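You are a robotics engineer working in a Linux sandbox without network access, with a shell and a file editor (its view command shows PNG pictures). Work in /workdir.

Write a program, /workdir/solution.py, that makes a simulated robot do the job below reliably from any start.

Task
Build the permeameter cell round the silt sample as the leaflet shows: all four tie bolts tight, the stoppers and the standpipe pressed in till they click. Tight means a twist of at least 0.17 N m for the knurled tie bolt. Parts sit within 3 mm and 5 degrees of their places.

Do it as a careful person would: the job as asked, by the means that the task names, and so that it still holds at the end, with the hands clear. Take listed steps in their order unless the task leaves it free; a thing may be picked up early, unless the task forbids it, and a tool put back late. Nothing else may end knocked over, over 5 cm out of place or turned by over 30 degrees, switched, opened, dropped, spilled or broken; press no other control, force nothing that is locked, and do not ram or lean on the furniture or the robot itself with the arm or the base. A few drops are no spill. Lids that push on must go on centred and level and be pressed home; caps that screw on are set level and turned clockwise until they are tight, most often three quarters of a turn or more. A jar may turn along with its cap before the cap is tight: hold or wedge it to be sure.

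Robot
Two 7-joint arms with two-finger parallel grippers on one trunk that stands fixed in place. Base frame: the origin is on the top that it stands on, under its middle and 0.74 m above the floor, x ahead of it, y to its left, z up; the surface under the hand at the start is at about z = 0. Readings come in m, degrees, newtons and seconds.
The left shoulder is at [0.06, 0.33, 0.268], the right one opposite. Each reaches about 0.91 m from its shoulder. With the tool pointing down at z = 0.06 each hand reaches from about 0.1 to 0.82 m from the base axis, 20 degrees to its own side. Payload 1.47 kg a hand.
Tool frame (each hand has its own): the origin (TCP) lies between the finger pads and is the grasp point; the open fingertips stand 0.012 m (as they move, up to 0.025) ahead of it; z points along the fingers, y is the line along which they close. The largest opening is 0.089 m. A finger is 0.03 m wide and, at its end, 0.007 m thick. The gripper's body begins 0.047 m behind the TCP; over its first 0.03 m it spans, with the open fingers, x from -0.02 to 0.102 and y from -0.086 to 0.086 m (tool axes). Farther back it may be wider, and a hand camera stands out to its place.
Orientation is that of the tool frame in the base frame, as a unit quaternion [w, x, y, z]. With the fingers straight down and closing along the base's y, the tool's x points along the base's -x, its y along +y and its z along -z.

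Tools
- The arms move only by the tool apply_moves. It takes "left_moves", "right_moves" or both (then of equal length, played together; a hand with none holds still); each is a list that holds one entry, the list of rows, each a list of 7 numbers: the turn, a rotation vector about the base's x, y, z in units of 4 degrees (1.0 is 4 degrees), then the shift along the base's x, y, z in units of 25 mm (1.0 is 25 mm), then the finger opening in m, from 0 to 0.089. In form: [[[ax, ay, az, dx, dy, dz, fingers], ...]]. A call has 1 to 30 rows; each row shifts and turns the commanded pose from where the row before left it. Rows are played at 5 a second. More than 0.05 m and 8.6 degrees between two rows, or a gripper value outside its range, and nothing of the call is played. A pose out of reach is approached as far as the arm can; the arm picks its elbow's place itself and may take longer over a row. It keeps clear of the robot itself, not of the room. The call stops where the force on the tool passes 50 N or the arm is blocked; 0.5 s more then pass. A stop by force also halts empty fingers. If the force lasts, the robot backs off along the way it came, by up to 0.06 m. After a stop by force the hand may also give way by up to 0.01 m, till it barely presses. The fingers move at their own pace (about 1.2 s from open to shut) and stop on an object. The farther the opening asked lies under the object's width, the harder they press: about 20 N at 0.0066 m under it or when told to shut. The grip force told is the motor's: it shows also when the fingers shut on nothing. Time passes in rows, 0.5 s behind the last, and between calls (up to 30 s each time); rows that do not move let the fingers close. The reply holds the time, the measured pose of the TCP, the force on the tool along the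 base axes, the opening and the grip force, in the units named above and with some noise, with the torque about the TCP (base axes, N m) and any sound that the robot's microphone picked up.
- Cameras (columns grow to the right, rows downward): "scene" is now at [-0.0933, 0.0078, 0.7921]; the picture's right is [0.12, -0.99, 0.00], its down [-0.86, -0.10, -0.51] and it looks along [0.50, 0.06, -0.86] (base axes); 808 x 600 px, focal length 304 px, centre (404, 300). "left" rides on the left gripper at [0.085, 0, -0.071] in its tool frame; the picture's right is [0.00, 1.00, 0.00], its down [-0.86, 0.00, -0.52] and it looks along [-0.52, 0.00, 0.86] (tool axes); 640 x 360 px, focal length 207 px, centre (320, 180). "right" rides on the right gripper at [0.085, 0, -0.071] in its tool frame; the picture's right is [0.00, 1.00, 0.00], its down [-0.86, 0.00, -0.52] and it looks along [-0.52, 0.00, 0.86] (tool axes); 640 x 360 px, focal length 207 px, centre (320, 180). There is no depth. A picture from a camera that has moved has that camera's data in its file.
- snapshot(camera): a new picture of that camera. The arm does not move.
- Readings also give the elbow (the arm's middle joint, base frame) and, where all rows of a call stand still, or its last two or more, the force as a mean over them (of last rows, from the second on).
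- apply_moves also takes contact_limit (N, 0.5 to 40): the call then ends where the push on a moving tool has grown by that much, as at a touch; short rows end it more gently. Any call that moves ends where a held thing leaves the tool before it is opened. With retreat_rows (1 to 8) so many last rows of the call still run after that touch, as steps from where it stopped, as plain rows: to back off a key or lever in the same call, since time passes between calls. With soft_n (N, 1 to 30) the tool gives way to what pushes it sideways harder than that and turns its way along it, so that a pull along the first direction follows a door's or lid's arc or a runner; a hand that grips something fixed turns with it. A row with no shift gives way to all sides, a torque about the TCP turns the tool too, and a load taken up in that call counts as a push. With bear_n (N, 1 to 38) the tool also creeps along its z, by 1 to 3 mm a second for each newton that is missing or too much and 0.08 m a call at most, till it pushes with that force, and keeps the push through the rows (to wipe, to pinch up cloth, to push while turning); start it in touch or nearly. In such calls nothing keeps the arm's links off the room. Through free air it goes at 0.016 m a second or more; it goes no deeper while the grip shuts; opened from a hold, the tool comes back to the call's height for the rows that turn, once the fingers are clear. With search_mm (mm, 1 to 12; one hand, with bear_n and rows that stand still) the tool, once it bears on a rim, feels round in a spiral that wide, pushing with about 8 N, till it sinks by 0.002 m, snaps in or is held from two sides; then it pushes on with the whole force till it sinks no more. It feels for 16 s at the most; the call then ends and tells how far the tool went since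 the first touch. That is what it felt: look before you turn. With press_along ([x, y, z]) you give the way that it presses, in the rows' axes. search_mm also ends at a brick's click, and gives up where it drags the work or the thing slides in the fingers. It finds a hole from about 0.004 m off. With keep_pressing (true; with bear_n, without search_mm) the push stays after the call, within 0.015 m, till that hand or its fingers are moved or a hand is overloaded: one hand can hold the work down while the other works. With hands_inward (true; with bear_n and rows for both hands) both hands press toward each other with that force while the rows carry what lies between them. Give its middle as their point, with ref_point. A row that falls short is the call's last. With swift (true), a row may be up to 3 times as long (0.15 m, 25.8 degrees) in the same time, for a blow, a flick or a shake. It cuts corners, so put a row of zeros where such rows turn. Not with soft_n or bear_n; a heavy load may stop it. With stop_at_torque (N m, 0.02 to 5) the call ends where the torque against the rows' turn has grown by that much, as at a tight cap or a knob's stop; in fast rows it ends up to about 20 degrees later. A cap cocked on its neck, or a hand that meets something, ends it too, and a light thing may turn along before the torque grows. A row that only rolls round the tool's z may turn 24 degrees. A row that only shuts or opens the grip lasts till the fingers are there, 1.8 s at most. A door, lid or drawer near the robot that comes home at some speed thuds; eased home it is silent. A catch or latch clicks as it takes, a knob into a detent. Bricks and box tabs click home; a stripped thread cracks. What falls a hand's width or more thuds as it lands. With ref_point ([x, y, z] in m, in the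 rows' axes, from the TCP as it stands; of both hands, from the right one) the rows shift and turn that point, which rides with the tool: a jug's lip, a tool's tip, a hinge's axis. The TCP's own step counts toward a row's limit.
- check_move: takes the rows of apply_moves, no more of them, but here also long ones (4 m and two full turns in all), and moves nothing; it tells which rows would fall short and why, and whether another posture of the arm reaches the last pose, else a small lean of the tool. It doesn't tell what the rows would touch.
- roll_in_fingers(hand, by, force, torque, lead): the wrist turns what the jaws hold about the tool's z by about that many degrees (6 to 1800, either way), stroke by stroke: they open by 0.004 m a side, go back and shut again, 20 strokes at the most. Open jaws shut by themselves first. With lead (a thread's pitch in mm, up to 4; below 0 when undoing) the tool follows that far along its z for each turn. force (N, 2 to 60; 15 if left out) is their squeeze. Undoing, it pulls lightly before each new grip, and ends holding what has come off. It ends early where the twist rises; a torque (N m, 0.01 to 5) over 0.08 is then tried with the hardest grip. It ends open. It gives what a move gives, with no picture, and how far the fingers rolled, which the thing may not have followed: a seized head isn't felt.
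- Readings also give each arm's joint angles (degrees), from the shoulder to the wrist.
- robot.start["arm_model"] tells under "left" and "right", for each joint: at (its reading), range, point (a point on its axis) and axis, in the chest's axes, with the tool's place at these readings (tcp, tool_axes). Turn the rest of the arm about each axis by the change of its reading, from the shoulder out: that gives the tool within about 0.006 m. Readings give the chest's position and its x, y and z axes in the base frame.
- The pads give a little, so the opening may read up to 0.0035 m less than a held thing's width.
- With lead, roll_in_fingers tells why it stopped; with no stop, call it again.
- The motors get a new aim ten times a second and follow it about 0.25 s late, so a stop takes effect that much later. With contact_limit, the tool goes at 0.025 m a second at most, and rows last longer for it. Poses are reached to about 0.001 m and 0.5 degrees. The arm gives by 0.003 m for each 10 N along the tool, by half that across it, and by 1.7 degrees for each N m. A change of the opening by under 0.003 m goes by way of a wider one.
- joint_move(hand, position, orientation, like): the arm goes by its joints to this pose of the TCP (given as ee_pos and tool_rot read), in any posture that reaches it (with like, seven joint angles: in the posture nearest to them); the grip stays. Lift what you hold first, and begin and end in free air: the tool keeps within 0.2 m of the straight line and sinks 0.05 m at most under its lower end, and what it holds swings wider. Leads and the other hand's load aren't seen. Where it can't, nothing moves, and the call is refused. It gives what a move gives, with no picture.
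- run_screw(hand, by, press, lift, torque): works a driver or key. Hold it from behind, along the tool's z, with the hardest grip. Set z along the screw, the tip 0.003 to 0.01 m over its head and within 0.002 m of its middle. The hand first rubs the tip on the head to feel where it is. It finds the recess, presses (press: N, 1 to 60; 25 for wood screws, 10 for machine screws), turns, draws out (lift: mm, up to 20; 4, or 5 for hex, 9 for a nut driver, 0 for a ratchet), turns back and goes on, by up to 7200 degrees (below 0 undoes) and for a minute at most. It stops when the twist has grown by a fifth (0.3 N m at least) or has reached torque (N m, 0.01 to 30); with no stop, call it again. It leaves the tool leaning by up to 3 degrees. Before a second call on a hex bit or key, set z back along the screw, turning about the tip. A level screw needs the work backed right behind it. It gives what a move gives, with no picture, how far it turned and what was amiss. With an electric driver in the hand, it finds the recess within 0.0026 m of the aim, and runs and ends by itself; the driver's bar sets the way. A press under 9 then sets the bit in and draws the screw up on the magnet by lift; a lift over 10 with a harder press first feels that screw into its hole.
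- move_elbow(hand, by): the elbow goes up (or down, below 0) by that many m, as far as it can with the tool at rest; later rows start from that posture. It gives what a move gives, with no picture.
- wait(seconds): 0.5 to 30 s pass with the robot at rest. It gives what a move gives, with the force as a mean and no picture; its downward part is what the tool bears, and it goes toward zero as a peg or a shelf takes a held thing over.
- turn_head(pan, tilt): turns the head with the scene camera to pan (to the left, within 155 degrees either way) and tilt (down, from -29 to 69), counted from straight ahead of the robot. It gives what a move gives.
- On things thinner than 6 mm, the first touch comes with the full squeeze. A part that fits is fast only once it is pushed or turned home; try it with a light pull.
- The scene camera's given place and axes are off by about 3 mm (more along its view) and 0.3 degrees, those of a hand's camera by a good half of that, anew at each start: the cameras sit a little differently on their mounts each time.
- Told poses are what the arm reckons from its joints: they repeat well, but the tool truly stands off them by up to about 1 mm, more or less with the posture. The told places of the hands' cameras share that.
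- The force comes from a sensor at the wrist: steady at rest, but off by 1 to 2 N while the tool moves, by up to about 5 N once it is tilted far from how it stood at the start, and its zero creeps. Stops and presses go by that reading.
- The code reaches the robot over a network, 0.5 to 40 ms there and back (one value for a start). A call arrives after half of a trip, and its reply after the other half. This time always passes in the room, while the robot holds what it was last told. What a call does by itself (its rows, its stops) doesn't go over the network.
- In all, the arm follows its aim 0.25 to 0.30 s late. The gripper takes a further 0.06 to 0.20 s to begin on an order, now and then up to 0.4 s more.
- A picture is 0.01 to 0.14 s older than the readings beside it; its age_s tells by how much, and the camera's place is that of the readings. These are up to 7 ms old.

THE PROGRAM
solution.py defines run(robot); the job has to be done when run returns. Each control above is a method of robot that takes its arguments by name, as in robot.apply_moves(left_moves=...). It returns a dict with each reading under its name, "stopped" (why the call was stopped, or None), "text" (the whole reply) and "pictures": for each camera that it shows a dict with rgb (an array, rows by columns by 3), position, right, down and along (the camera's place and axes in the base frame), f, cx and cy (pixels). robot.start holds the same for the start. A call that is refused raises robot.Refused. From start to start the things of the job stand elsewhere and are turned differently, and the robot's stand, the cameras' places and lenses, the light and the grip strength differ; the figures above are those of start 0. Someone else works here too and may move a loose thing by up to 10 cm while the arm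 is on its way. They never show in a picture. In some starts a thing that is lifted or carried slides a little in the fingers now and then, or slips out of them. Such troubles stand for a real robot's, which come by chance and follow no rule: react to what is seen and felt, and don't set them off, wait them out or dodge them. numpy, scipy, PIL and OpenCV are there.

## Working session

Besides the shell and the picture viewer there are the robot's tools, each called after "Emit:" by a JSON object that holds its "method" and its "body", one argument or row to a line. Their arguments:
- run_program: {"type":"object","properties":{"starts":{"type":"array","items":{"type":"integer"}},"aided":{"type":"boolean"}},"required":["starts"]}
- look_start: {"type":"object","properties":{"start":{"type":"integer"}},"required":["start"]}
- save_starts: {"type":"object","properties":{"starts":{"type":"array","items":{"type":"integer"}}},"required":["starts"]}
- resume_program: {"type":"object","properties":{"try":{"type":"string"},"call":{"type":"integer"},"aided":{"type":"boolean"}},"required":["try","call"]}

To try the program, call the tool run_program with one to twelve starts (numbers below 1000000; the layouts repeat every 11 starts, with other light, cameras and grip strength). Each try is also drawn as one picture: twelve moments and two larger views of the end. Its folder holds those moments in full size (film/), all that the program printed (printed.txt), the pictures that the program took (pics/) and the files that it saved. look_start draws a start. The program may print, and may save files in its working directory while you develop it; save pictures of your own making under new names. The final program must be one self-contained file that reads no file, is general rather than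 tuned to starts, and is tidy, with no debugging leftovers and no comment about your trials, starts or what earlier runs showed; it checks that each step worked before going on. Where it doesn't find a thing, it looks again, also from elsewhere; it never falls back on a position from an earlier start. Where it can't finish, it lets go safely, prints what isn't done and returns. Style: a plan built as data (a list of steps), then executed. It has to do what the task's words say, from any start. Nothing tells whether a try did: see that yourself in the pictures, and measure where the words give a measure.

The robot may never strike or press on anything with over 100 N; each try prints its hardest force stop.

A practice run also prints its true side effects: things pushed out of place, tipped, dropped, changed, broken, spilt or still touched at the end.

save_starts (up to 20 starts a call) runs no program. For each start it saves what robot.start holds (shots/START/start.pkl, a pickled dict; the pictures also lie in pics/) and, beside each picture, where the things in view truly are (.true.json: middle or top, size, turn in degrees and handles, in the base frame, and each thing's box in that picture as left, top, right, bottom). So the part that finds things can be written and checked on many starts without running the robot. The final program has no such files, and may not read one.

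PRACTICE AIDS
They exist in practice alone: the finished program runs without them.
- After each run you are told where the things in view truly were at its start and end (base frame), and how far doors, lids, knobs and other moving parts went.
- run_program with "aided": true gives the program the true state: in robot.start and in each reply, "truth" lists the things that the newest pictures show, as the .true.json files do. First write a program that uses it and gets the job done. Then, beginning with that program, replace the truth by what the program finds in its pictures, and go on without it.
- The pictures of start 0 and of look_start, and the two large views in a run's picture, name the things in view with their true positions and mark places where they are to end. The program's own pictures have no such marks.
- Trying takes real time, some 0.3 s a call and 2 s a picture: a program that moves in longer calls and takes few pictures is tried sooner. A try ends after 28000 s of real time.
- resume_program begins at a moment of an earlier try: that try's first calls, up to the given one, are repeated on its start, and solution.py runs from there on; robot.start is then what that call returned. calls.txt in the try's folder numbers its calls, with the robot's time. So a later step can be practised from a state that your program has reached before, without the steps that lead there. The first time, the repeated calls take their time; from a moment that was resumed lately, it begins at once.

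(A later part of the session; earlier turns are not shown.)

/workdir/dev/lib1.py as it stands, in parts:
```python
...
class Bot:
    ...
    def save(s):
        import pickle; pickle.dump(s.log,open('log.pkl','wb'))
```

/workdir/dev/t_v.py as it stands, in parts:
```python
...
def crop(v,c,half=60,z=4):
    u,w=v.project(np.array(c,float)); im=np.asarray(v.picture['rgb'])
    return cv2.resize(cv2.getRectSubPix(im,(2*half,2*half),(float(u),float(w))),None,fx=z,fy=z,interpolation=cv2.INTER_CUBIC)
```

Emit:
{"method": "run_program", "body": {
  "starts": [2000,2001,2002,2003,2004,2005,2006,2007]
}}

```text
start 2000: the program ran to its end; ended at 1317 s after 613 calls; force stops 0; side effects: none; picture: runs/026_start2000/film.png
truly, at the start (base frame, m): permeameter base middle [0.415, -0.042, 0.017], turned 72.0 degrees; porous stone middle [0.586, -0.263, 0.011], turned 93.0 degrees; rubber gasket middle [0.508, -0.267, 0.015], turned 93.0 degrees; sample ring middle [0.426, -0.271, 0.032], turned 93.0 degrees; porous stone middle [0.591, -0.367, 0.011], turned 93.0 degrees; rubber gasket middle [0.513, -0.371, 0.015], turned 93.0 degrees; cell spring middle [0.431, -0.375, 0.021], turned 93.0 degrees; cell collar middle [0.35, -0.326, 0.026], turned 93.0 degrees; cell head plate middle [0.57, 0.205, 0.023], turned 90.0 degrees; bolt bush middle [0.481, 0.124, 0.013], turned 90.0 degrees; bolt bush middle [0.48, 0.178, 0.013], turned 90.0 degrees; bolt bush middle [0.48, 0.232, 0.013], turned 90.0 degrees; bolt bush middle [0.48, 0.286, 0.013], turned 90.0 degrees; knurled tie bolt middle [0.347, 0.123, 0.078], turned 90.0 degrees; knurled tie bolt middle [0.346, 0.177, 0.078], turned 90.0 degrees; knurled tie bolt middle [0.346, 0.231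, 0.078], turned 90.0 degrees
truly, at the end (base frame, m): permeameter base middle [0.415, -0.042, 0.017], turned 72.0 degrees; rubber gasket middle [0.411, -0.052, 0.027], turned 60.0 degrees; sample ring middle [0.412, -0.052, 0.058], turned 66.0 degrees; porous stone middle [0.412, -0.051, 0.088], turned 89.0 degrees; rubber gasket middle [0.411, -0.051, 0.088], turned 6.0 degrees; cell collar middle [0.412, -0.052, 0.113], turned 92.0 degrees; cell head plate middle [0.412, -0.051, 0.148], turned 72.0 degrees; bolt bush middle [0.43, -0.106, 0.146], turned 52.0 degrees; bolt bush middle [0.458, -0.019, 0.146], turned 96.0 degrees; bolt bush middle [0.365, -0.084, 0.146], turned 90.0 degrees; knurled tie bolt middle [0.429, -0.106, 0.099], turned 22.0 degrees; knurled tie bolt middle [0.394, 0.002, 0.099], turned 4.0 degrees; knurled tie bolt middle [0.458, -0.019, 0.099], turned -11.0 degrees; knurled tie bolt middle [0.365, -0.085, 0.099], turned 21.0 degrees; bleed stopper middle [0.419, -0.028, 0.171], turned 119.0 degrees; bleed stopper middle [0.404, -0.074, 0.171], turned 173.0 degrees
find the base: the views of the base do not agree
find the base: the views of the base do not agree
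find the base: the views of the base do not agree
find the base: the views of the base do not agree
lay the lower stone: the right hand did not arrive (stopped in row 12 (right hand): the held thing left the tool; the commanded pose is now the measured one)
lay the upper stone: the fingers met something on their way round the porous stone
lay the upper stone: the porous stone is not where it was
put on the head plate: the left hand did not arrive (stopped in row 15 (left hand): the held thing left the tool; the commanded pose is now the measured one)
The cell is built.

start 2001: the program ran to its end; ended at 1077 s after 480 calls; force stops 0; side effects: none; picture: runs/026_start2001/film.png
truly, at the start (base frame, m): permeameter base middle [0.444, 0.059, 0.017], turned 83.0 degrees; porous stone middle [0.581, -0.184, 0.011], turned 91.0 degrees; rubber gasket middle [0.504, -0.185, 0.015], turned 91.0 degrees; sample ring middle [0.422, -0.187, 0.032], turned 91.0 degrees; porous stone middle [0.584, -0.288, 0.011], turned 91.0 degrees; rubber gasket middle [0.506, -0.289, 0.015], turned 91.0 degrees; cell spring middle [0.424, -0.291, 0.021], turned 91.0 degrees; cell collar middle [0.345, -0.241, 0.026], turned 91.0 degrees; cell head plate middle [0.557, 0.336, 0.023], turned 90.0 degrees; bolt bush middle [0.467, 0.255, 0.013], turned 90.0 degrees; bolt bush middle [0.467, 0.309, 0.013], turned 90.0 degrees; bolt bush middle [0.467, 0.363, 0.013], turned 90.0 degrees; bolt bush middle [0.467, 0.417, 0.013], turned 90.0 degrees; knurled tie bolt middle [0.333, 0.255, 0.078], turned 90.0 degrees; knurled tie bolt middle [0.333, 0.309, 0.078], turned 90.0 degrees; knurled tie bolt middle [0.333, 0.363, 0.078], turned 90.0 degrees
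truly, at the end (base frame, m): permeameter base middle [0.444, 0.059, 0.017], turned 82.0 degrees; rubber gasket middle [0.444, 0.049, 0.027], turned -9.0 degrees; sample ring middle [0.443, 0.049, 0.058], turned 82.0 degrees; porous stone middle [0.443, 0.049, 0.088], turned 96.0 degrees; rubber gasket middle [0.443, 0.049, 0.088], turned 4.0 degrees; cell collar middle [0.443, 0.049, 0.113], turned 91.0 degrees; cell head plate middle [0.443, 0.048, 0.148], turned 82.0 degrees; bolt bush middle [0.471, -0.002, 0.146], turned 59.0 degrees; bolt bush middle [0.416, 0.099, 0.146], turned 60.0 degrees; bolt bush middle [0.483, 0.089, 0.146], turned 84.0 degrees; bolt bush middle [0.403, 0.008, 0.146], turned 90.0 degrees; knurled tie bolt middle [0.47, -0.002, 0.099], turned -28.0 degrees; knurled tie bolt middle [0.483, 0.089, 0.099], turned 7.0 degrees; knurled tie bolt middle [0.403, 0.007, 0.099], turned 177.0 degrees; knurled tie bolt middle [0.415, 0.099, 0.099], turned -177.0 degrees; bleed stopper middle [0.447, 0.072, 0.171], turned 23.0 degrees
lay the upper stone: the fingers did not get the porous stone
lay the upper stone: the porous stone is not where it was
put on the head plate: the left hand did not arrive (stopped in row 11 (left hand): the held thing left the tool; the commanded pose is now the measured one)
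The cell is built.

start 2002: the program ran to its end; ended at 1024 s after 473 calls; force stops 0; side effects: none; picture: runs/026_start2002/film.png
truly, at the start (base frame, m): permeameter base middle [0.477, -0.078, 0.017], turned 107.0 degrees; porous stone middle [0.592, -0.291, 0.011], turned 85.0 degrees; rubber gasket middle [0.514, -0.285, 0.015], turned 85.0 degrees; sample ring middle [0.433, -0.278, 0.032], turned 85.0 degrees; porous stone middle [0.584, -0.395, 0.011], turned 85.0 degrees; rubber gasket middle [0.506, -0.389, 0.015], turned 85.0 degrees; cell spring middle [0.424, -0.382, 0.021], turned 85.0 degrees; cell collar middle [0.351, -0.324, 0.026], turned 85.0 degrees; cell head plate middle [0.583, 0.177, 0.023], turned 90.0 degrees; bolt bush middle [0.493, 0.096, 0.013], turned 90.0 degrees; bolt bush middle [0.493, 0.15, 0.013], turned 90.0 degrees; bolt bush middle [0.493, 0.204, 0.013], turned 90.0 degrees; bolt bush middle [0.493, 0.258, 0.013], turned 90.0 degrees; knurled tie bolt middle [0.359, 0.097, 0.078], turned 90.0 degrees; knurled tie bolt middle [0.359, 0.151, 0.078], turned 90.0 degrees; knurled tie bolt middle [0.359, 0.205, 0.078], turned 90.0 degrees
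truly, at the end (base frame, m): permeameter base middle [0.477, -0.078, 0.017], turned 106.0 degrees; rubber gasket middle [0.481, -0.089, 0.027], turned -61.0 degrees; sample ring middle [0.48, -0.089, 0.058], turned 107.0 degrees; porous stone middle [0.48, -0.089, 0.088], turned 86.0 degrees; rubber gasket middle [0.48, -0.089, 0.088], turned 6.0 degrees; cell collar middle [0.481, -0.089, 0.113], turned 85.0 degrees; cell head plate middle [0.481, -0.089, 0.148], turned -74.0 degrees; bolt bush middle [0.435, -0.054, 0.146], turned 87.0 degrees; bolt bush middle [0.526, -0.124, 0.146], turned 83.0 degrees; bolt bush middle [0.461, -0.143, 0.146], turned 103.0 degrees; bolt bush middle [0.501, -0.035, 0.146], turned 104.0 degrees; knurled tie bolt middle [0.435, -0.054, 0.099], turned 84.0 degrees; knurled tie bolt middle [0.526, -0.123, 0.099], turned 70.0 degrees; knurled tie bolt middle [0.461, -0.142, 0.099], turned 34.0 degrees; knurled tie bolt middle [0.5, -0.035, 0.099], turned 20.0 degrees; bleed stopper middle [0.487, -0.112, 0.171], turned 45.0 degrees
The cell is built.

start 2003: the program ran to its end; ended at 1011 s after 467 calls; force stops 0; side effects: none; picture: runs/026_start2003/film.png
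truly, at the start (base frame, m): permeameter base middle [0.515, -0.032, 0.017], turned 64.0 degrees; porous stone middle [0.594, -0.262, 0.011], turned 87.0 degrees; rubber gasket middle [0.516, -0.258, 0.015], turned 87.0 degrees; sample ring middle [0.434, -0.254, 0.032], turned 87.0 degrees; porous stone middle [0.589, -0.366, 0.011], turned 87.0 degrees; rubber gasket middle [0.511, -0.362, 0.015], turned 87.0 degrees; cell spring middle [0.429, -0.358, 0.021], turned 87.0 degrees; cell collar middle [0.354, -0.302, 0.026], turned 87.0 degrees; cell head plate middle [0.575, 0.238, 0.023], turned 88.0 degrees; bolt bush middle [0.483, 0.16, 0.013], turned 88.0 degrees; bolt bush middle [0.485, 0.214, 0.013], turned 88.0 degrees; bolt bush middle [0.486, 0.268, 0.013], turned 88.0 degrees; bolt bush middle [0.488, 0.322, 0.013], turned 88.0 degrees; knurled tie bolt middle [0.349, 0.164, 0.078], turned 88.0 degrees; knurled tie bolt middle [0.351, 0.218, 0.078], turned 88.0 degrees; knurled tie bolt middle [0.352, 0.272, 0.078], turned 88.0 degrees
truly, at the end (base frame, m): permeameter base middle [0.515, -0.032, 0.017], turned 64.0 degrees; rubber gasket middle [0.51, -0.041, 0.027], turned 51.0 degrees; sample ring middle [0.509, -0.042, 0.058], turned 64.0 degrees; rubber gasket middle [0.51, -0.042, 0.088], turned 4.0 degrees; cell collar middle [0.51, -0.041, 0.113], turned 86.0 degrees; cell head plate middle [0.51, -0.041, 0.148], turned 64.0 degrees; bolt bush middle [0.521, -0.098, 0.146], turned -3.0 degrees; bolt bush middle [0.459, -0.068, 0.146], turned 87.0 degrees; knurled tie bolt middle [0.52, -0.098, 0.099], turned -6.0 degrees; knurled tie bolt middle [0.499, 0.015, 0.099], turned -17.0 degrees; knurled tie bolt middle [0.561, -0.015,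 0.099], turned -2.0 degrees; knurled tie bolt middle [0.459, -0.068, 0.099], turned 6.0 degrees; bleed stopper middle [0.52, -0.019, 0.171], turned 110.0 degrees; bleed stopper middle [0.499, -0.062, 0.171], turned 163.0 degrees; standpipe middle [0.51, -0.041, 0.233], turned 88.0 degrees; tie bolt tray middle [0.471, 0.241, 0.063], turned 88.0 degrees
The cell is built.

start 2004: the program ran to its end; ended at 1000 s after 447 calls; force stops 0; side effects: none; picture: runs/026_start2004/film.png
truly, at the start (base frame, m): permeameter base middle [0.511, -0.05, 0.017], turned 60.0 degrees; porous stone middle [0.595, -0.308, 0.011], turned 84.0 degrees; rubber gasket middle [0.518, -0.299, 0.015], turned 84.0 degrees; sample ring middle [0.436, -0.29, 0.032], turned 84.0 degrees; porous stone middle [0.584, -0.411, 0.011], turned 84.0 degrees; rubber gasket middle [0.506, -0.403, 0.015], turned 84.0 degrees; cell spring middle [0.425, -0.394, 0.021], turned 84.0 degrees; cell collar middle [0.353, -0.334, 0.026], turned 84.0 degrees; cell head plate middle [0.575, 0.259, 0.023], turned 84.0 degrees; bolt bush middle [0.477, 0.188, 0.013], turned 84.0 degrees; bolt bush middle [0.483, 0.241, 0.013], turned 84.0 degrees; bolt bush middle [0.488, 0.295, 0.013], turned 84.0 degrees; bolt bush middle [0.494, 0.349, 0.013], turned 84.0 degrees; knurled tie bolt middle [0.344, 0.201, 0.078], turned 84.0 degrees; knurled tie bolt middle [0.35, 0.255, 0.078], turned 84.0 degrees; knurled tie bolt middle [0.355, 0.309, 0.078], turned 84.0 degrees
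truly, at the end (base frame, m): permeameter base middle [0.511, -0.05, 0.017], turned 60.0 degrees; rubber gasket middle [0.505, -0.059, 0.027], turned 45.0 degrees; sample ring middle [0.506, -0.06, 0.058], turned 60.0 degrees; porous stone middle [0.506, -0.059, 0.088], turned 85.0 degrees; rubber gasket middle [0.506, -0.059, 0.088], turned 7.0 degrees; cell collar middle [0.505, -0.059, 0.113], turned 84.0 degrees; cell head plate middle [0.506, -0.06, 0.148], turned 60.0 degrees; bolt bush middle [0.512, -0.116, 0.146], turned 38.0 degrees; bolt bush middle [0.453, -0.082, 0.146], turned 83.0 degrees; knurled tie bolt middle [0.512, -0.116, 0.099], turned -44.0 degrees; knurled tie bolt middle [0.499, -0.003, 0.099], turned -33.0 degrees; knurled tie bolt middle [0.558, -0.037, 0.099], turned -9.0 degrees; knurled tie bolt middle [0.453, -0.082, 0.099], turned -177.0 degrees; bleed stopper middle [0.518, -0.039, 0.171], turned 99.0 degrees; bleed stopper middle [0.494, -0.081, 0.171], turned 54.0 degrees; standpipe middle [0.506, -0.06, 0.233], turned 84.0 degrees
The cell is built.

start 2005: the program ran to its end; ended at 1075 s after 483 calls; force stops 0; side effects: none; picture: runs/026_start2005/film.png
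truly, at the start (base frame, m): permeameter base middle [0.468, 0.097, 0.017], turned 86.0 degrees; porous stone middle [0.593, -0.153, 0.011], turned 87.0 degrees; rubber gasket middle [0.515, -0.149, 0.015], turned 87.0 degrees; sample ring middle [0.433, -0.144, 0.032], turned 87.0 degrees; porous stone middle [0.587, -0.257, 0.011], turned 87.0 degrees; rubber gasket middle [0.509, -0.253, 0.015], turned 87.0 degrees; cell spring middle [0.427, -0.248, 0.021], turned 87.0 degrees; cell collar middle [0.352, -0.192, 0.026], turned 87.0 degrees; cell head plate middle [0.569, 0.345, 0.023], turned 90.0 degrees; bolt bush middle [0.48, 0.264, 0.013], turned 90.0 degrees; bolt bush middle [0.479, 0.318, 0.013], turned 90.0 degrees; bolt bush middle [0.479, 0.372, 0.013], turned 90.0 degrees; bolt bush middle [0.479, 0.426, 0.013], turned 90.0 degrees; knurled tie bolt middle [0.346, 0.264, 0.078], turned 90.0 degrees; knurled tie bolt middle [0.345, 0.318, 0.078], turned 90.0 degrees; knurled tie bolt middle [0.345, 0.372, 0.078], turned 90.0 degrees
truly, at the end (base frame, m): permeameter base middle [0.468, 0.097, 0.017], turned 86.0 degrees; rubber gasket middle [0.467, 0.085, 0.027], turned -83.0 degrees; sample ring middle [0.467, 0.086, 0.058], turned 86.0 degrees; porous stone middle [0.467, 0.086, 0.088], turned 86.0 degrees; rubber gasket middle [0.468, 0.087, 0.088], turned 6.0 degrees; cell collar middle [0.467, 0.085, 0.113], turned 85.0 degrees; cell head plate middle [0.467, 0.085, 0.148], turned 86.0 degrees; bolt bush middle [0.498, 0.037, 0.146], turned 31.0 degrees; bolt bush middle [0.437, 0.134, 0.146], turned 64.0 degrees; bolt bush middle [0.504, 0.129, 0.146], turned 102.0 degrees; bolt bush middle [0.43, 0.042, 0.146], turned 97.0 degrees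; knurled tie bolt middle [0.436, 0.134, 0.099], turned -11.0 degrees; knurled tie bolt middle [0.504, 0.129, 0.099], turned -11.0 degrees; knurled tie bolt middle [0.43, 0.042, 0.099], turned -168.0 degrees; knurled tie bolt middle [0.498, 0.037, 0.099], turned 170.0 degrees; bleed stopper middle [0.469, 0.109, 0.171], turned 135.0 degrees
The cell is built.

start 2006: the program ran to its end; ended at 387 s after 262 calls; force stops 0; side effects: none; picture: runs/026_start2006/film.png
truly, at the start (base frame, m): permeameter base middle [0.405, -0.064, 0.017], turned 85.0 degrees; porous stone middle [0.588, -0.244, 0.011], turned 91.0 degrees; rubber gasket middle [0.51, -0.246, 0.015], turned 91.0 degrees; sample ring middle [0.428, -0.248, 0.032], turned 91.0 degrees; porous stone middle [0.591, -0.348, 0.011], turned 91.0 degrees; rubber gasket middle [0.513, -0.35, 0.015], turned 91.0 degrees; cell spring middle [0.431, -0.352, 0.021], turned 91.0 degrees; cell collar middle [0.352, -0.302, 0.026], turned 91.0 degrees; cell head plate middle [0.585, 0.193, 0.023], turned 90.0 degrees; bolt bush middle [0.495, 0.112, 0.013], turned 90.0 degrees; bolt bush middle [0.495, 0.166, 0.013], turned 90.0 degrees; bolt bush middle [0.494, 0.22, 0.013], turned 90.0 degrees; bolt bush middle [0.494, 0.274, 0.013], turned 90.0 degrees; knurled tie bolt middle [0.361, 0.111, 0.078], turned 90.0 degrees; knurled tie bolt middle [0.361, 0.165, 0.078], turned 90.0 degrees; knurled tie bolt middle [0.36, 0.219, 0.078], turned 90.0 degrees
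truly, at the end (base frame, m): permeameter base middle [0.405, -0.064, 0.017], turned 85.0 degrees; rubber gasket middle [0.404, -0.075, 0.028], turned -81.0 degrees; sample ring middle [0.405, -0.074, 0.058], turned 85.0 degrees; porous stone middle [0.404, -0.075, 0.088], turned 87.0 degrees; rubber gasket middle [0.404, -0.075, 0.089], turned 4.0 degrees; cell spring middle [0.352, 0.022, 0.017], turned 97.0 degrees; cell collar middle [0.351, -0.302, 0.026], turned 88.0 degrees; cell head plate middle [0.585, 0.193, 0.023], turned 90.0 degrees; bolt bush middle [0.495, 0.112, 0.013], turned 90.0 degrees; bolt bush middle [0.495, 0.166, 0.013], turned 90.0 degrees; bolt bush middle [0.494, 0.22, 0.013], turned 90.0 degrees; bolt bush middle [0.494, 0.274, 0.013], turned 90.0 degrees; knurled tie bolt middle [0.361, 0.111, 0.078], turned 90.0 degrees; knurled tie bolt middle [0.361, 0.165, 0.078], turned 90.0 degrees; knurled tie bolt middle [0.36, 0.219, 0.078], turned 90.0 degrees; knurled tie bolt middle [0.36, 0.273, 0.078], turned 90.0 degrees
put on the collar: the cell collar does not go down to its seat
put on the collar: the cell collar does not go down to its seat
put on the collar: the cell collar does not go down to its seat
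put on the collar: the cell collar does not go down to its seat
put on the collar: the cell collar does not go down to its seat
Not done: put on the collar, put on the head plate, set in bush 1, set in bush 2, set in bush 3, set in bush 4, put in bolt 1, start bolt 1, put in bolt 2, start bolt 2, put in bolt 3, start bolt 3, put in bolt 4, start bolt 4, snug bolt 1, snug bolt 2, snug bolt 3, snug bolt 4, draw down bolt 1, draw down bolt 2, draw down bolt 3, draw down bolt 4, tighten the bolts, press in stopper 1, press in stopper 2, press in the standpipe

start 2007: the program ran to its end; ended at 1069 s after 470 calls; force stops 0; side effects: none; picture: runs/026_start2007/film.png
truly, at the start (base frame, m): permeameter base middle [0.473, 0.179, 0.017], turned 102.0 degrees; porous stone middle [0.577, -0.027, 0.011], turned 91.0 degrees; rubber gasket middle [0.499, -0.028, 0.015], turned 91.0 degrees; sample ring middle [0.417, -0.029, 0.032], turned 91.0 degrees; porous stone middle [0.578, -0.131, 0.011], turned 91.0 degrees; rubber gasket middle [0.5, -0.132, 0.015], turned 91.0 degrees; cell spring middle [0.418, -0.133, 0.021], turned 91.0 degrees; cell collar middle [0.339, -0.082, 0.026], turned 91.0 degrees; cell head plate middle [0.567, 0.419, 0.023], turned 91.0 degrees; bolt bush middle [0.478, 0.336, 0.013], turned 91.0 degrees; bolt bush middle [0.477, 0.39, 0.013], turned 91.0 degrees; bolt bush middle [0.476, 0.444, 0.013], turned 91.0 degrees; bolt bush middle [0.475, 0.498, 0.013], turned 91.0 degrees; knurled tie bolt middle [0.344, 0.334, 0.078], turned 91.0 degrees; knurled tie bolt middle [0.343, 0.388, 0.078], turned 91.0 degrees; knurled tie bolt middle [0.342, 0.442, 0.078], turned 91.0 degrees
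truly, at the end (base frame, m): permeameter base middle [0.472, 0.179, 0.017], turned 102.0 degrees; rubber gasket middle [0.474, 0.168, 0.027], turned -58.0 degrees; sample ring middle [0.473, 0.168, 0.058], turned 102.0 degrees; porous stone middle [0.473, 0.168, 0.088], turned 0.0 degrees; rubber gasket middle [0.474, 0.168, 0.088], turned -51.0 degrees; cell collar middle [0.474, 0.167, 0.113], turned -7.0 degrees; cell head plate middle [0.473, 0.168, 0.148], turned -78.0 degrees; bolt bush middle [0.431, 0.206, 0.146], turned 79.0 degrees; bolt bush middle [0.516, 0.13, 0.146], turned 79.0 degrees; bolt bush middle [0.45, 0.116, 0.146], turned 124.0 degrees; bolt bush middle [0.497, 0.22, 0.146], turned 108.0 degrees; knurled tie bolt middle [0.498, 0.22, 0.099], turned -179.0 degrees; knurled tie bolt middle [0.45, 0.116, 0.099], turned 168.0 degrees; knurled tie bolt middle [0.431, 0.206, 0.099], turned 171.0 degrees; knurled tie bolt middle [0.517, 0.13, 0.099], turned 159.0 degrees; bleed stopper middle [0.478, 0.144, 0.171], turned 38.0 degrees
The cell is built.
```

View /workdir/runs/026_start2006/film.png

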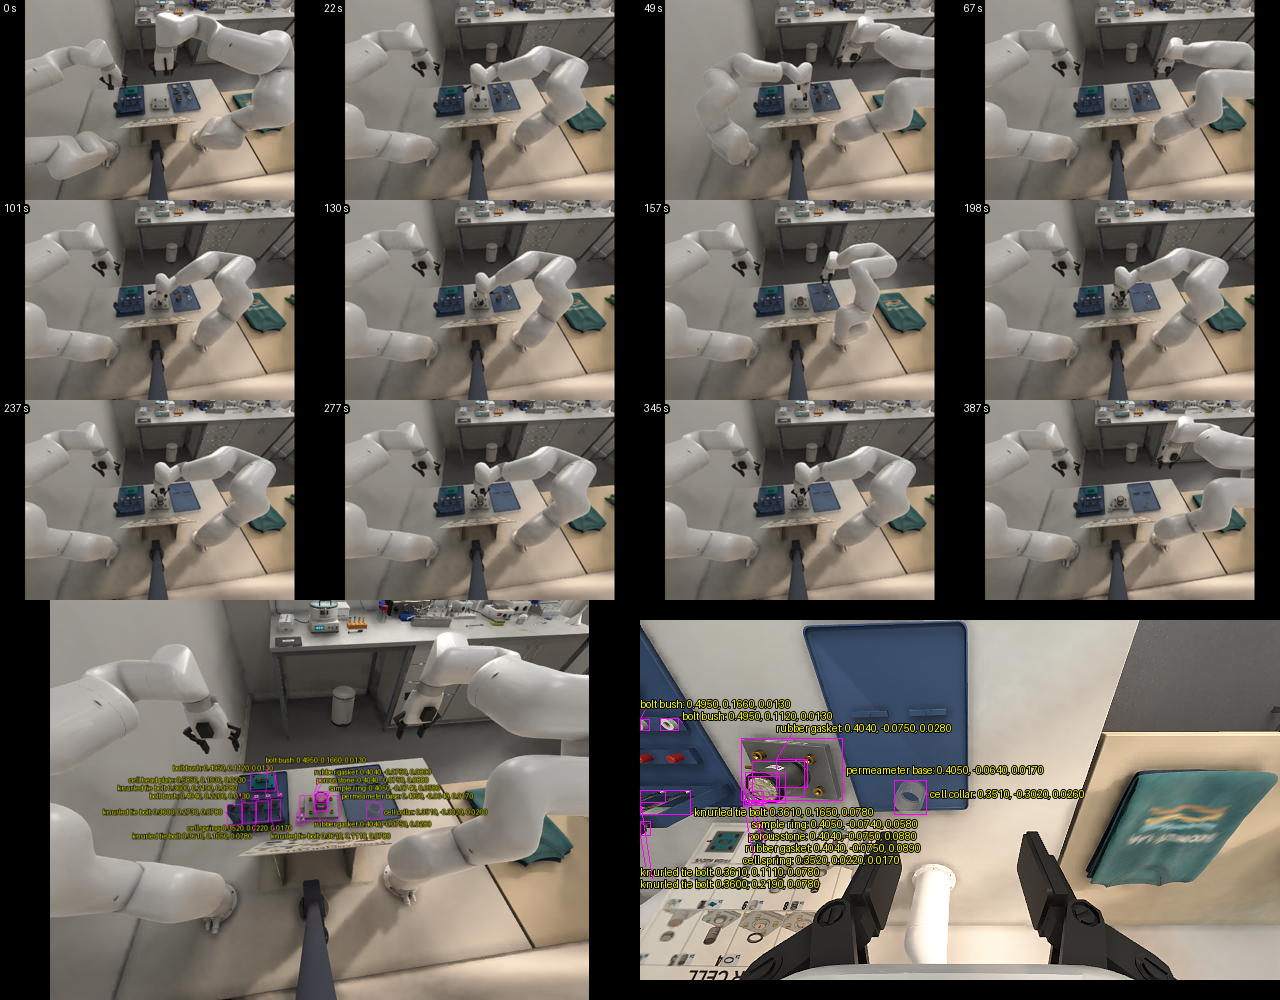

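```bash
cd /workdir/runs/026_start2006; ls; ls pics | wc -l; ls pics | grep png | tr '\n' ' '; cut -c1-200 calls.txt | sed -n 95,175p
```

```text
calls.txt
film
film.png
pics
printed.txt
solution.py
102
000_left.png 000_right.png 000_scene.png 006_right.png 009_right.png 012_right.png 016_left.png 019_left.png 022_left.png 024_left.png 027_left.png 029_left.png 033_right.png 036_right.png 038_right.png 041_right.png 045_right.png 049_right.png 057_right.png 060_right.png 065_right.png 070_right.png 075_right.png 082_right.png 086_right.png 090_right.png 095_right.png 098_right.png 103_right.png 107_right.png 112_right.png 115_right.png 119_right.png 123_right.png 130_right.png 136_right.png 140_right.png 144_right.png 149_right.png 152_right.png 156_right.png 159_right.png 164_right.png 187_right.png 191_right.png 214_right.png 218_right.png 241_right.png 244_right.png 268_right.png 272_right.png 95 180.2 s apply_moves
96 181.9 s apply_moves
97 182.0 s snapshot
98 183.2 s apply_moves
99 187.6 s apply_moves
100 187.7 s snapshot
101 188.5 s apply_moves
102 189.3 s apply_moves
103 190.1 s apply_moves
104 191.4 s apply_moves
105 192.4 s apply_moves
106 194.0 s apply_moves
107 194.1 s snapshot
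108 196.5 s apply_moves
109 198.2 s apply_moves
110 199.0 s apply_moves
111 203.2 s apply_moves
112 203.3 s snapshot
113 204.2 s apply_moves
114 206.2 s apply_moves
115 207.9 s apply_moves
116 208.0 s snapshot
117 209.2 s apply_moves
118 213.2 s apply_moves
119 213.2 s snapshot
120 214.1 s apply_moves
121 215.5 s apply_moves
122 216.8 s apply_moves
123 218.6 s apply_moves
124 218.6 s snapshot
125 222.9 s apply_moves
126 222.9 s snapshot
127 223.8 s apply_moves
128 226.0 s apply_moves
129 227.8 s apply_moves
130 227.9 s snapshot
131 229.1 s apply_moves
132 232.7 s apply_moves
133 232.7 s snapshot
134 233.6 s apply_moves
135 234.4 s apply_moves
136 236.8 s apply_moves
137 236.8 s snapshot
138 238.1 s apply_moves
139 239.2 s apply_moves
140 240.4 s apply_moves
141 241.5 s apply_moves
142 242.8 s apply_moves
143 243.9 s apply_moves
144 245.1 s apply_moves
145 246.2 s apply_moves
146 247.6 s apply_moves
147 248.7 s apply_moves
148 249.9 s apply_moves
149 251.1 s apply_moves
150 252.3 s apply_moves
151 253.4 s apply_moves
152 254.6 s apply_moves
153 255.8 s apply_moves
154 257.0 s apply_moves
155 258.1 s apply_moves
156 259.5 s apply_moves
157 260.5 s apply_moves
158 262.3 s apply_moves
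159 262.3 s snapshot
160 263.2 s apply_moves
161 265.5 s apply_moves
162 265.6 s snapshot
163 266.9 s apply_moves
164 268.0 s apply_moves
165 269.2 s apply_moves
166 270.3 s apply_moves
167 271.5 s apply_moves
168 272.7 s apply_moves
169 273.9 s apply_moves
170 275.0 s apply_moves
171 276.2 s apply_moves
172 277.4 s apply_moves
173 278.6 s apply_moves
174 279.7 s apply_moves
175 280.9 s apply_moves
```

```bash
cd /workdir/runs/026_start2006; python - <<'E'
from PIL import Image, ImageDraw
ns=[119,123,130,136,140,144,149,152,156,159,164,187]
W=Image.new('RGB',(640*3,360*4))
for k,n in enumerate(ns):
    im=Image.open(f'pics/{n:03d}_right.png').convert('RGB'); ImageDraw.Draw(im).text((5,5),str(n),fill='yellow')
    W.paste(im,(640*(k%3),360*(k//3)))
W.save('/tmp/m.png')
E
cat pics/136_right.json
```

```text
{"position": [0.5152, -0.3426, 0.162], "right": [0.1315, -0.9913, -0.0005], "down": [-0.8477, -0.1127, 0.5184], "along": [-0.514, -0.0678, -0.8551], "f": 206.6, "cx": 320.0, "cy": 180.0, "age_s": 0.043}
```

View /tmp/m.png

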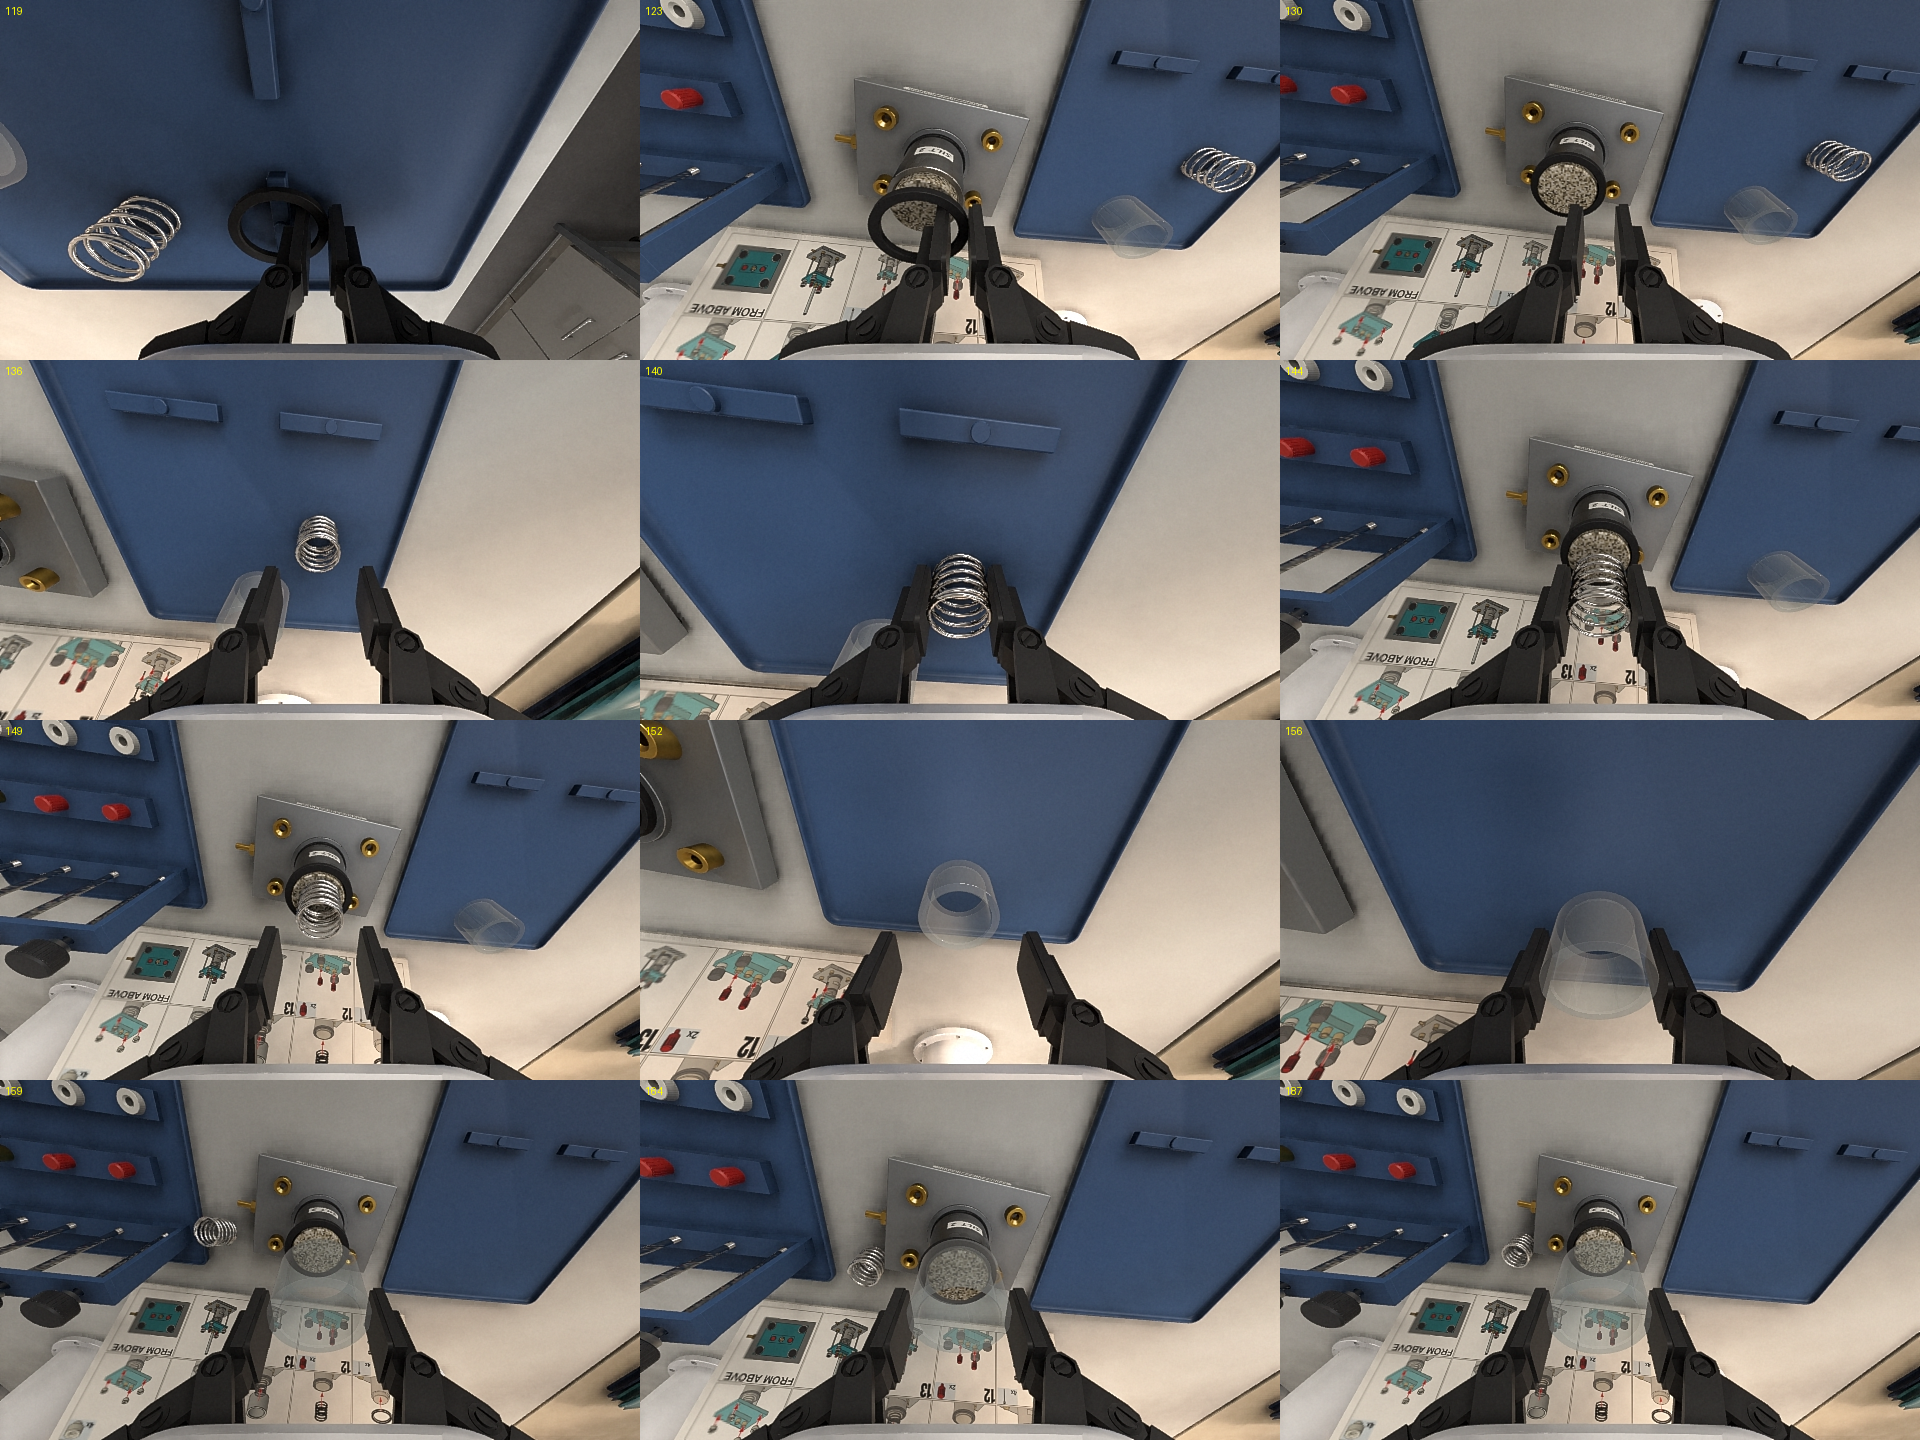

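```bash
cd /workdir/runs/026_start2006; python - <<'E'
from PIL import Image, ImageDraw, ImageOps
ns=[156,159,164,191]
W=Image.new('RGB',(800*2,720*2))
for k,n in enumerate(ns):
    im=Image.open(f'pics/{n:03d}_right.png').convert('RGB').crop((220,120,420,300+0)).resize((800,720),Image.BICUBIC); im=ImageOps.autocontrast(im); ImageDraw.Draw(im).text((5,5),str(n),fill='yellow')
    W.paste(im,(800*(k%2),720*(k//2)))
W.save('/tmp/m.png')
E
for n in 149 152 156 159 164 187 191; do cat pics/${n}_right.json | cut -c1-50; echo; done; cd /workdir/dev; sed -n 545,575p p3_job.py; grep -n "def slide_of" -A32 p1_vision.py; grep -n "^COLLAR\|^SPRING\|^STONE\|^RING\|^HEAD\|^BUSH\|^GASKET\|^BOLT\|^PIPE\|^STOPPER" -A3 p1_vision.py
```

```text
{"position": [0.4885, -0.0649, 0.243], "right": [0

{"position": [0.4361, -0.2919, 0.1662], "right": [

{"position": [0.4358, -0.2917, 0.1119], "right": [

{"position": [0.4883, -0.0647, 0.2528], "right": [

{"position": [0.4884, -0.064, 0.2151], "right": [0

{"position": [0.4883, -0.0644, 0.2525], "right": [

{"position": [0.4884, -0.0641, 0.2146], "right": [


    def check_load(self):
        if not self.load.is_held():
            raise Trouble(f"the {self.load.thing.part.name} slipped out of the fingers")

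    def bring(self, step):
        """Fetches the step's part and lines it up over its seat."""
        self.fetch(step.part)
        load, arm, part = self.load, self.load.arm, step.part

        def yaws():
            return self.yaws(arm, yaw_of(self.seat_of(step)) - yaw_of(load.pose) if part in (HEAD, RING) else None)

        yaw = self.best_yaw(arm, lambda y: self.hand_for(step, y), part.width + part.room, yaws())
        self.travel(arm, shifted(self.hand_for(step, yaw), z=step.entry))
        self.check_load()
        view = arm.view()
        load.watch(view)
        self.watch_cell(arm, view)
        arm.align(shifted(self.hand_for(step, nearest(yaws(), yaw)), z=step.entry - 6), load.pose[:3, 3])
        note("lined up", self.load.origin - self.seat_of(step)[:3, 3])
        return arm

    def lower(self, step, limit, proud, beyond):
        """Feels the load down to its seat, and round about where it stays more than proud over it.

        Returns whether it is surely down: one that has slid in the fingers only seems to stay up.
        """
        load, arm, stops = self.load, self.load.arm, []
        middle = pose_at(*arm.aim)

499:def slide_of(view, part, pose):
500-    """How far below a pose a held part shows."""
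501-    fits = [fit([view], part, pose @ pose_at(z=-down), (0.25, 0.25, 1.5, 0, 0, 0), windows=(2.0, 1.5)) for down in (0, 3, 6, 9)]
502-    best = max(fits, key=lambda f: f.match + 0.13 * (f is fits[0]))
503-    return -(inverse(pose) @ best.pose)[2, 3]
504-
505-
506-def find_round(view, part, places, most=6):
507-    """Which of some places a round part may stand at, as fits, best first."""
508-    places = places[view.in_frame(view.project(places + [0, 0, part.height / 2]))]
509-    share = np.ones(len(places))
510-    if part.colour and len(places):
511-        mask = view.mask(part.colour)
512-        places = places[view.read(view.project(places[:, None] + part.face[::4]), mask).mean(1) > 0.45]
513-        if len(places):
514-            share = view.read(view.project(places[:, None] + part.face), mask).mean(1)
515-    if not len(places):
516-        return []
517-    score, to_eye = np.zeros(len(places)), view.eye - places
518-    distance = np.hypot(to_eye[:, 0], to_eye[:, 1])
519-    band = (distance // 25).astype(int)
520-    for k in np.unique(band):
521-        these = band == k
522-        samples = part.samples((25 * k + 12.5, 0, to_eye[0, 2]))[::2]
523-        ahead = to_eye[these] * [1, 1, 0] / np.maximum(distance[these, None], 1e-6)
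524-        axes = np.stack([ahead, np.cross([0, 0, 1], ahead), np.tile([0, 0, 1.0], (len(ahead), 1))], 1)
525-        score[these] = view.agreement(places[these, None] + samples[:, :3] @ axes, samples[:, 3:6] @ axes,
526-                                      samples[:, 6:]).mean(1) * share[these]
527-    fits = []
528-    while len(fits) < most and score.max() > 0.12:
529-        place = places[np.argmax(score)]
530-        score[np.linalg.norm(places - place, axis=1) < 1.2 * part.radius] = 0
531-        fits.append(fit([view], part, pose_at(*place), ON_LEVEL, windows=(2.0, 1.5)))
278:STONE = Part("porous stone", lambda eye: drum(eye, 22, 0.4, 12.3, WARM), (solid(0, 13, 22),),
279-             "stone", spots(13, 8, 17), width=44, tips=2.5, squeeze=5, feeler=30, reversible=True)
280:GASKET = Part("rubber gasket", lambda eye: drum(eye, 29.1, 0.4, 4.6, DARK) + bore(eye, 22.8, 0.4, 4.6, DARK),
281-              (solid(0, 5, 29),), "black", spots(5, 26), stored_at=12, width=11.7, tips=-3.5, squeeze=5,
282-              room=7, aside=23.1, feeler=49, reversible=True)
283:RING = Part("sample ring", ring_outline, (solid(0, 56, 27),), "silt", spots(52, 6, 14), width=53.9, tips=26,
284-            feeler=46, anywhere=ring_anywhere, reversible=True)
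285:SPRING = Part("cell spring", lambda eye: drum(eye, 16.7, 0.5, 33.3, LIGHT), (solid(0, 34, 17),),
286-              width=34.1, tips=8, squeeze=4, feeler=25, anywhere=lambda eye: drum(eye, 16.7, 0.5, 33.3, ROUGH),
287-              reversible=True)
288:COLLAR = Part("cell collar", collar_outline, (solid(0, 44, 29),), width=58, tips=16, feeler=48,
289-              anywhere=lambda eye: collar_outline(eye, ANY), reversible=True)
290:HEAD = Part("head plate", head_outline, (solid(4, 14.5, 58, 46), solid(14, 27, 31, 11), solid(27, 36, 31, 7)),
291-            width=22, tips=17.5)
292:BUSH = Part("bolt bush", lambda eye: drum(eye, 9.5, 6, 13, LIGHT) + [arc((0, 0, 12.3), 3.2, DARK)],
293-            (solid(0, 13, 9.5),), "white", spots(13, 7), stored_at=6, width=18.7, tips=6.7, squeeze=5)
294:BOLT = Part("tie bolt", lambda eye: drum(eye, 12.3, 135.5, 147.8, DARK),
295-            (solid(135, 148, 12.5), solid(127, 135, 7), solid(0, 127, 2.5)),
296-            "black", spots(148, 4, 9), width=24.9, tips=133, lean=12)
297:STOPPER = Part("stopper", lambda eye: drum(eye, 6.6, 9.3, 25, RED), (solid(0, 25, 6.5),),
298-               "red", spots(25, 3.5), stored_at=8, width=14.1, tips=11, room=8)
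299:PIPE = Part("standpipe", lambda eye: drum(eye, 7.1, 9.2, 23.6, WARM) + flanks(eye, 6, 30, 100, ANY),
300-            (solid(0, 148, 7),), "warm", spots(17, 3), stored_at=8, width=12, tips=100)
301-
302-
```

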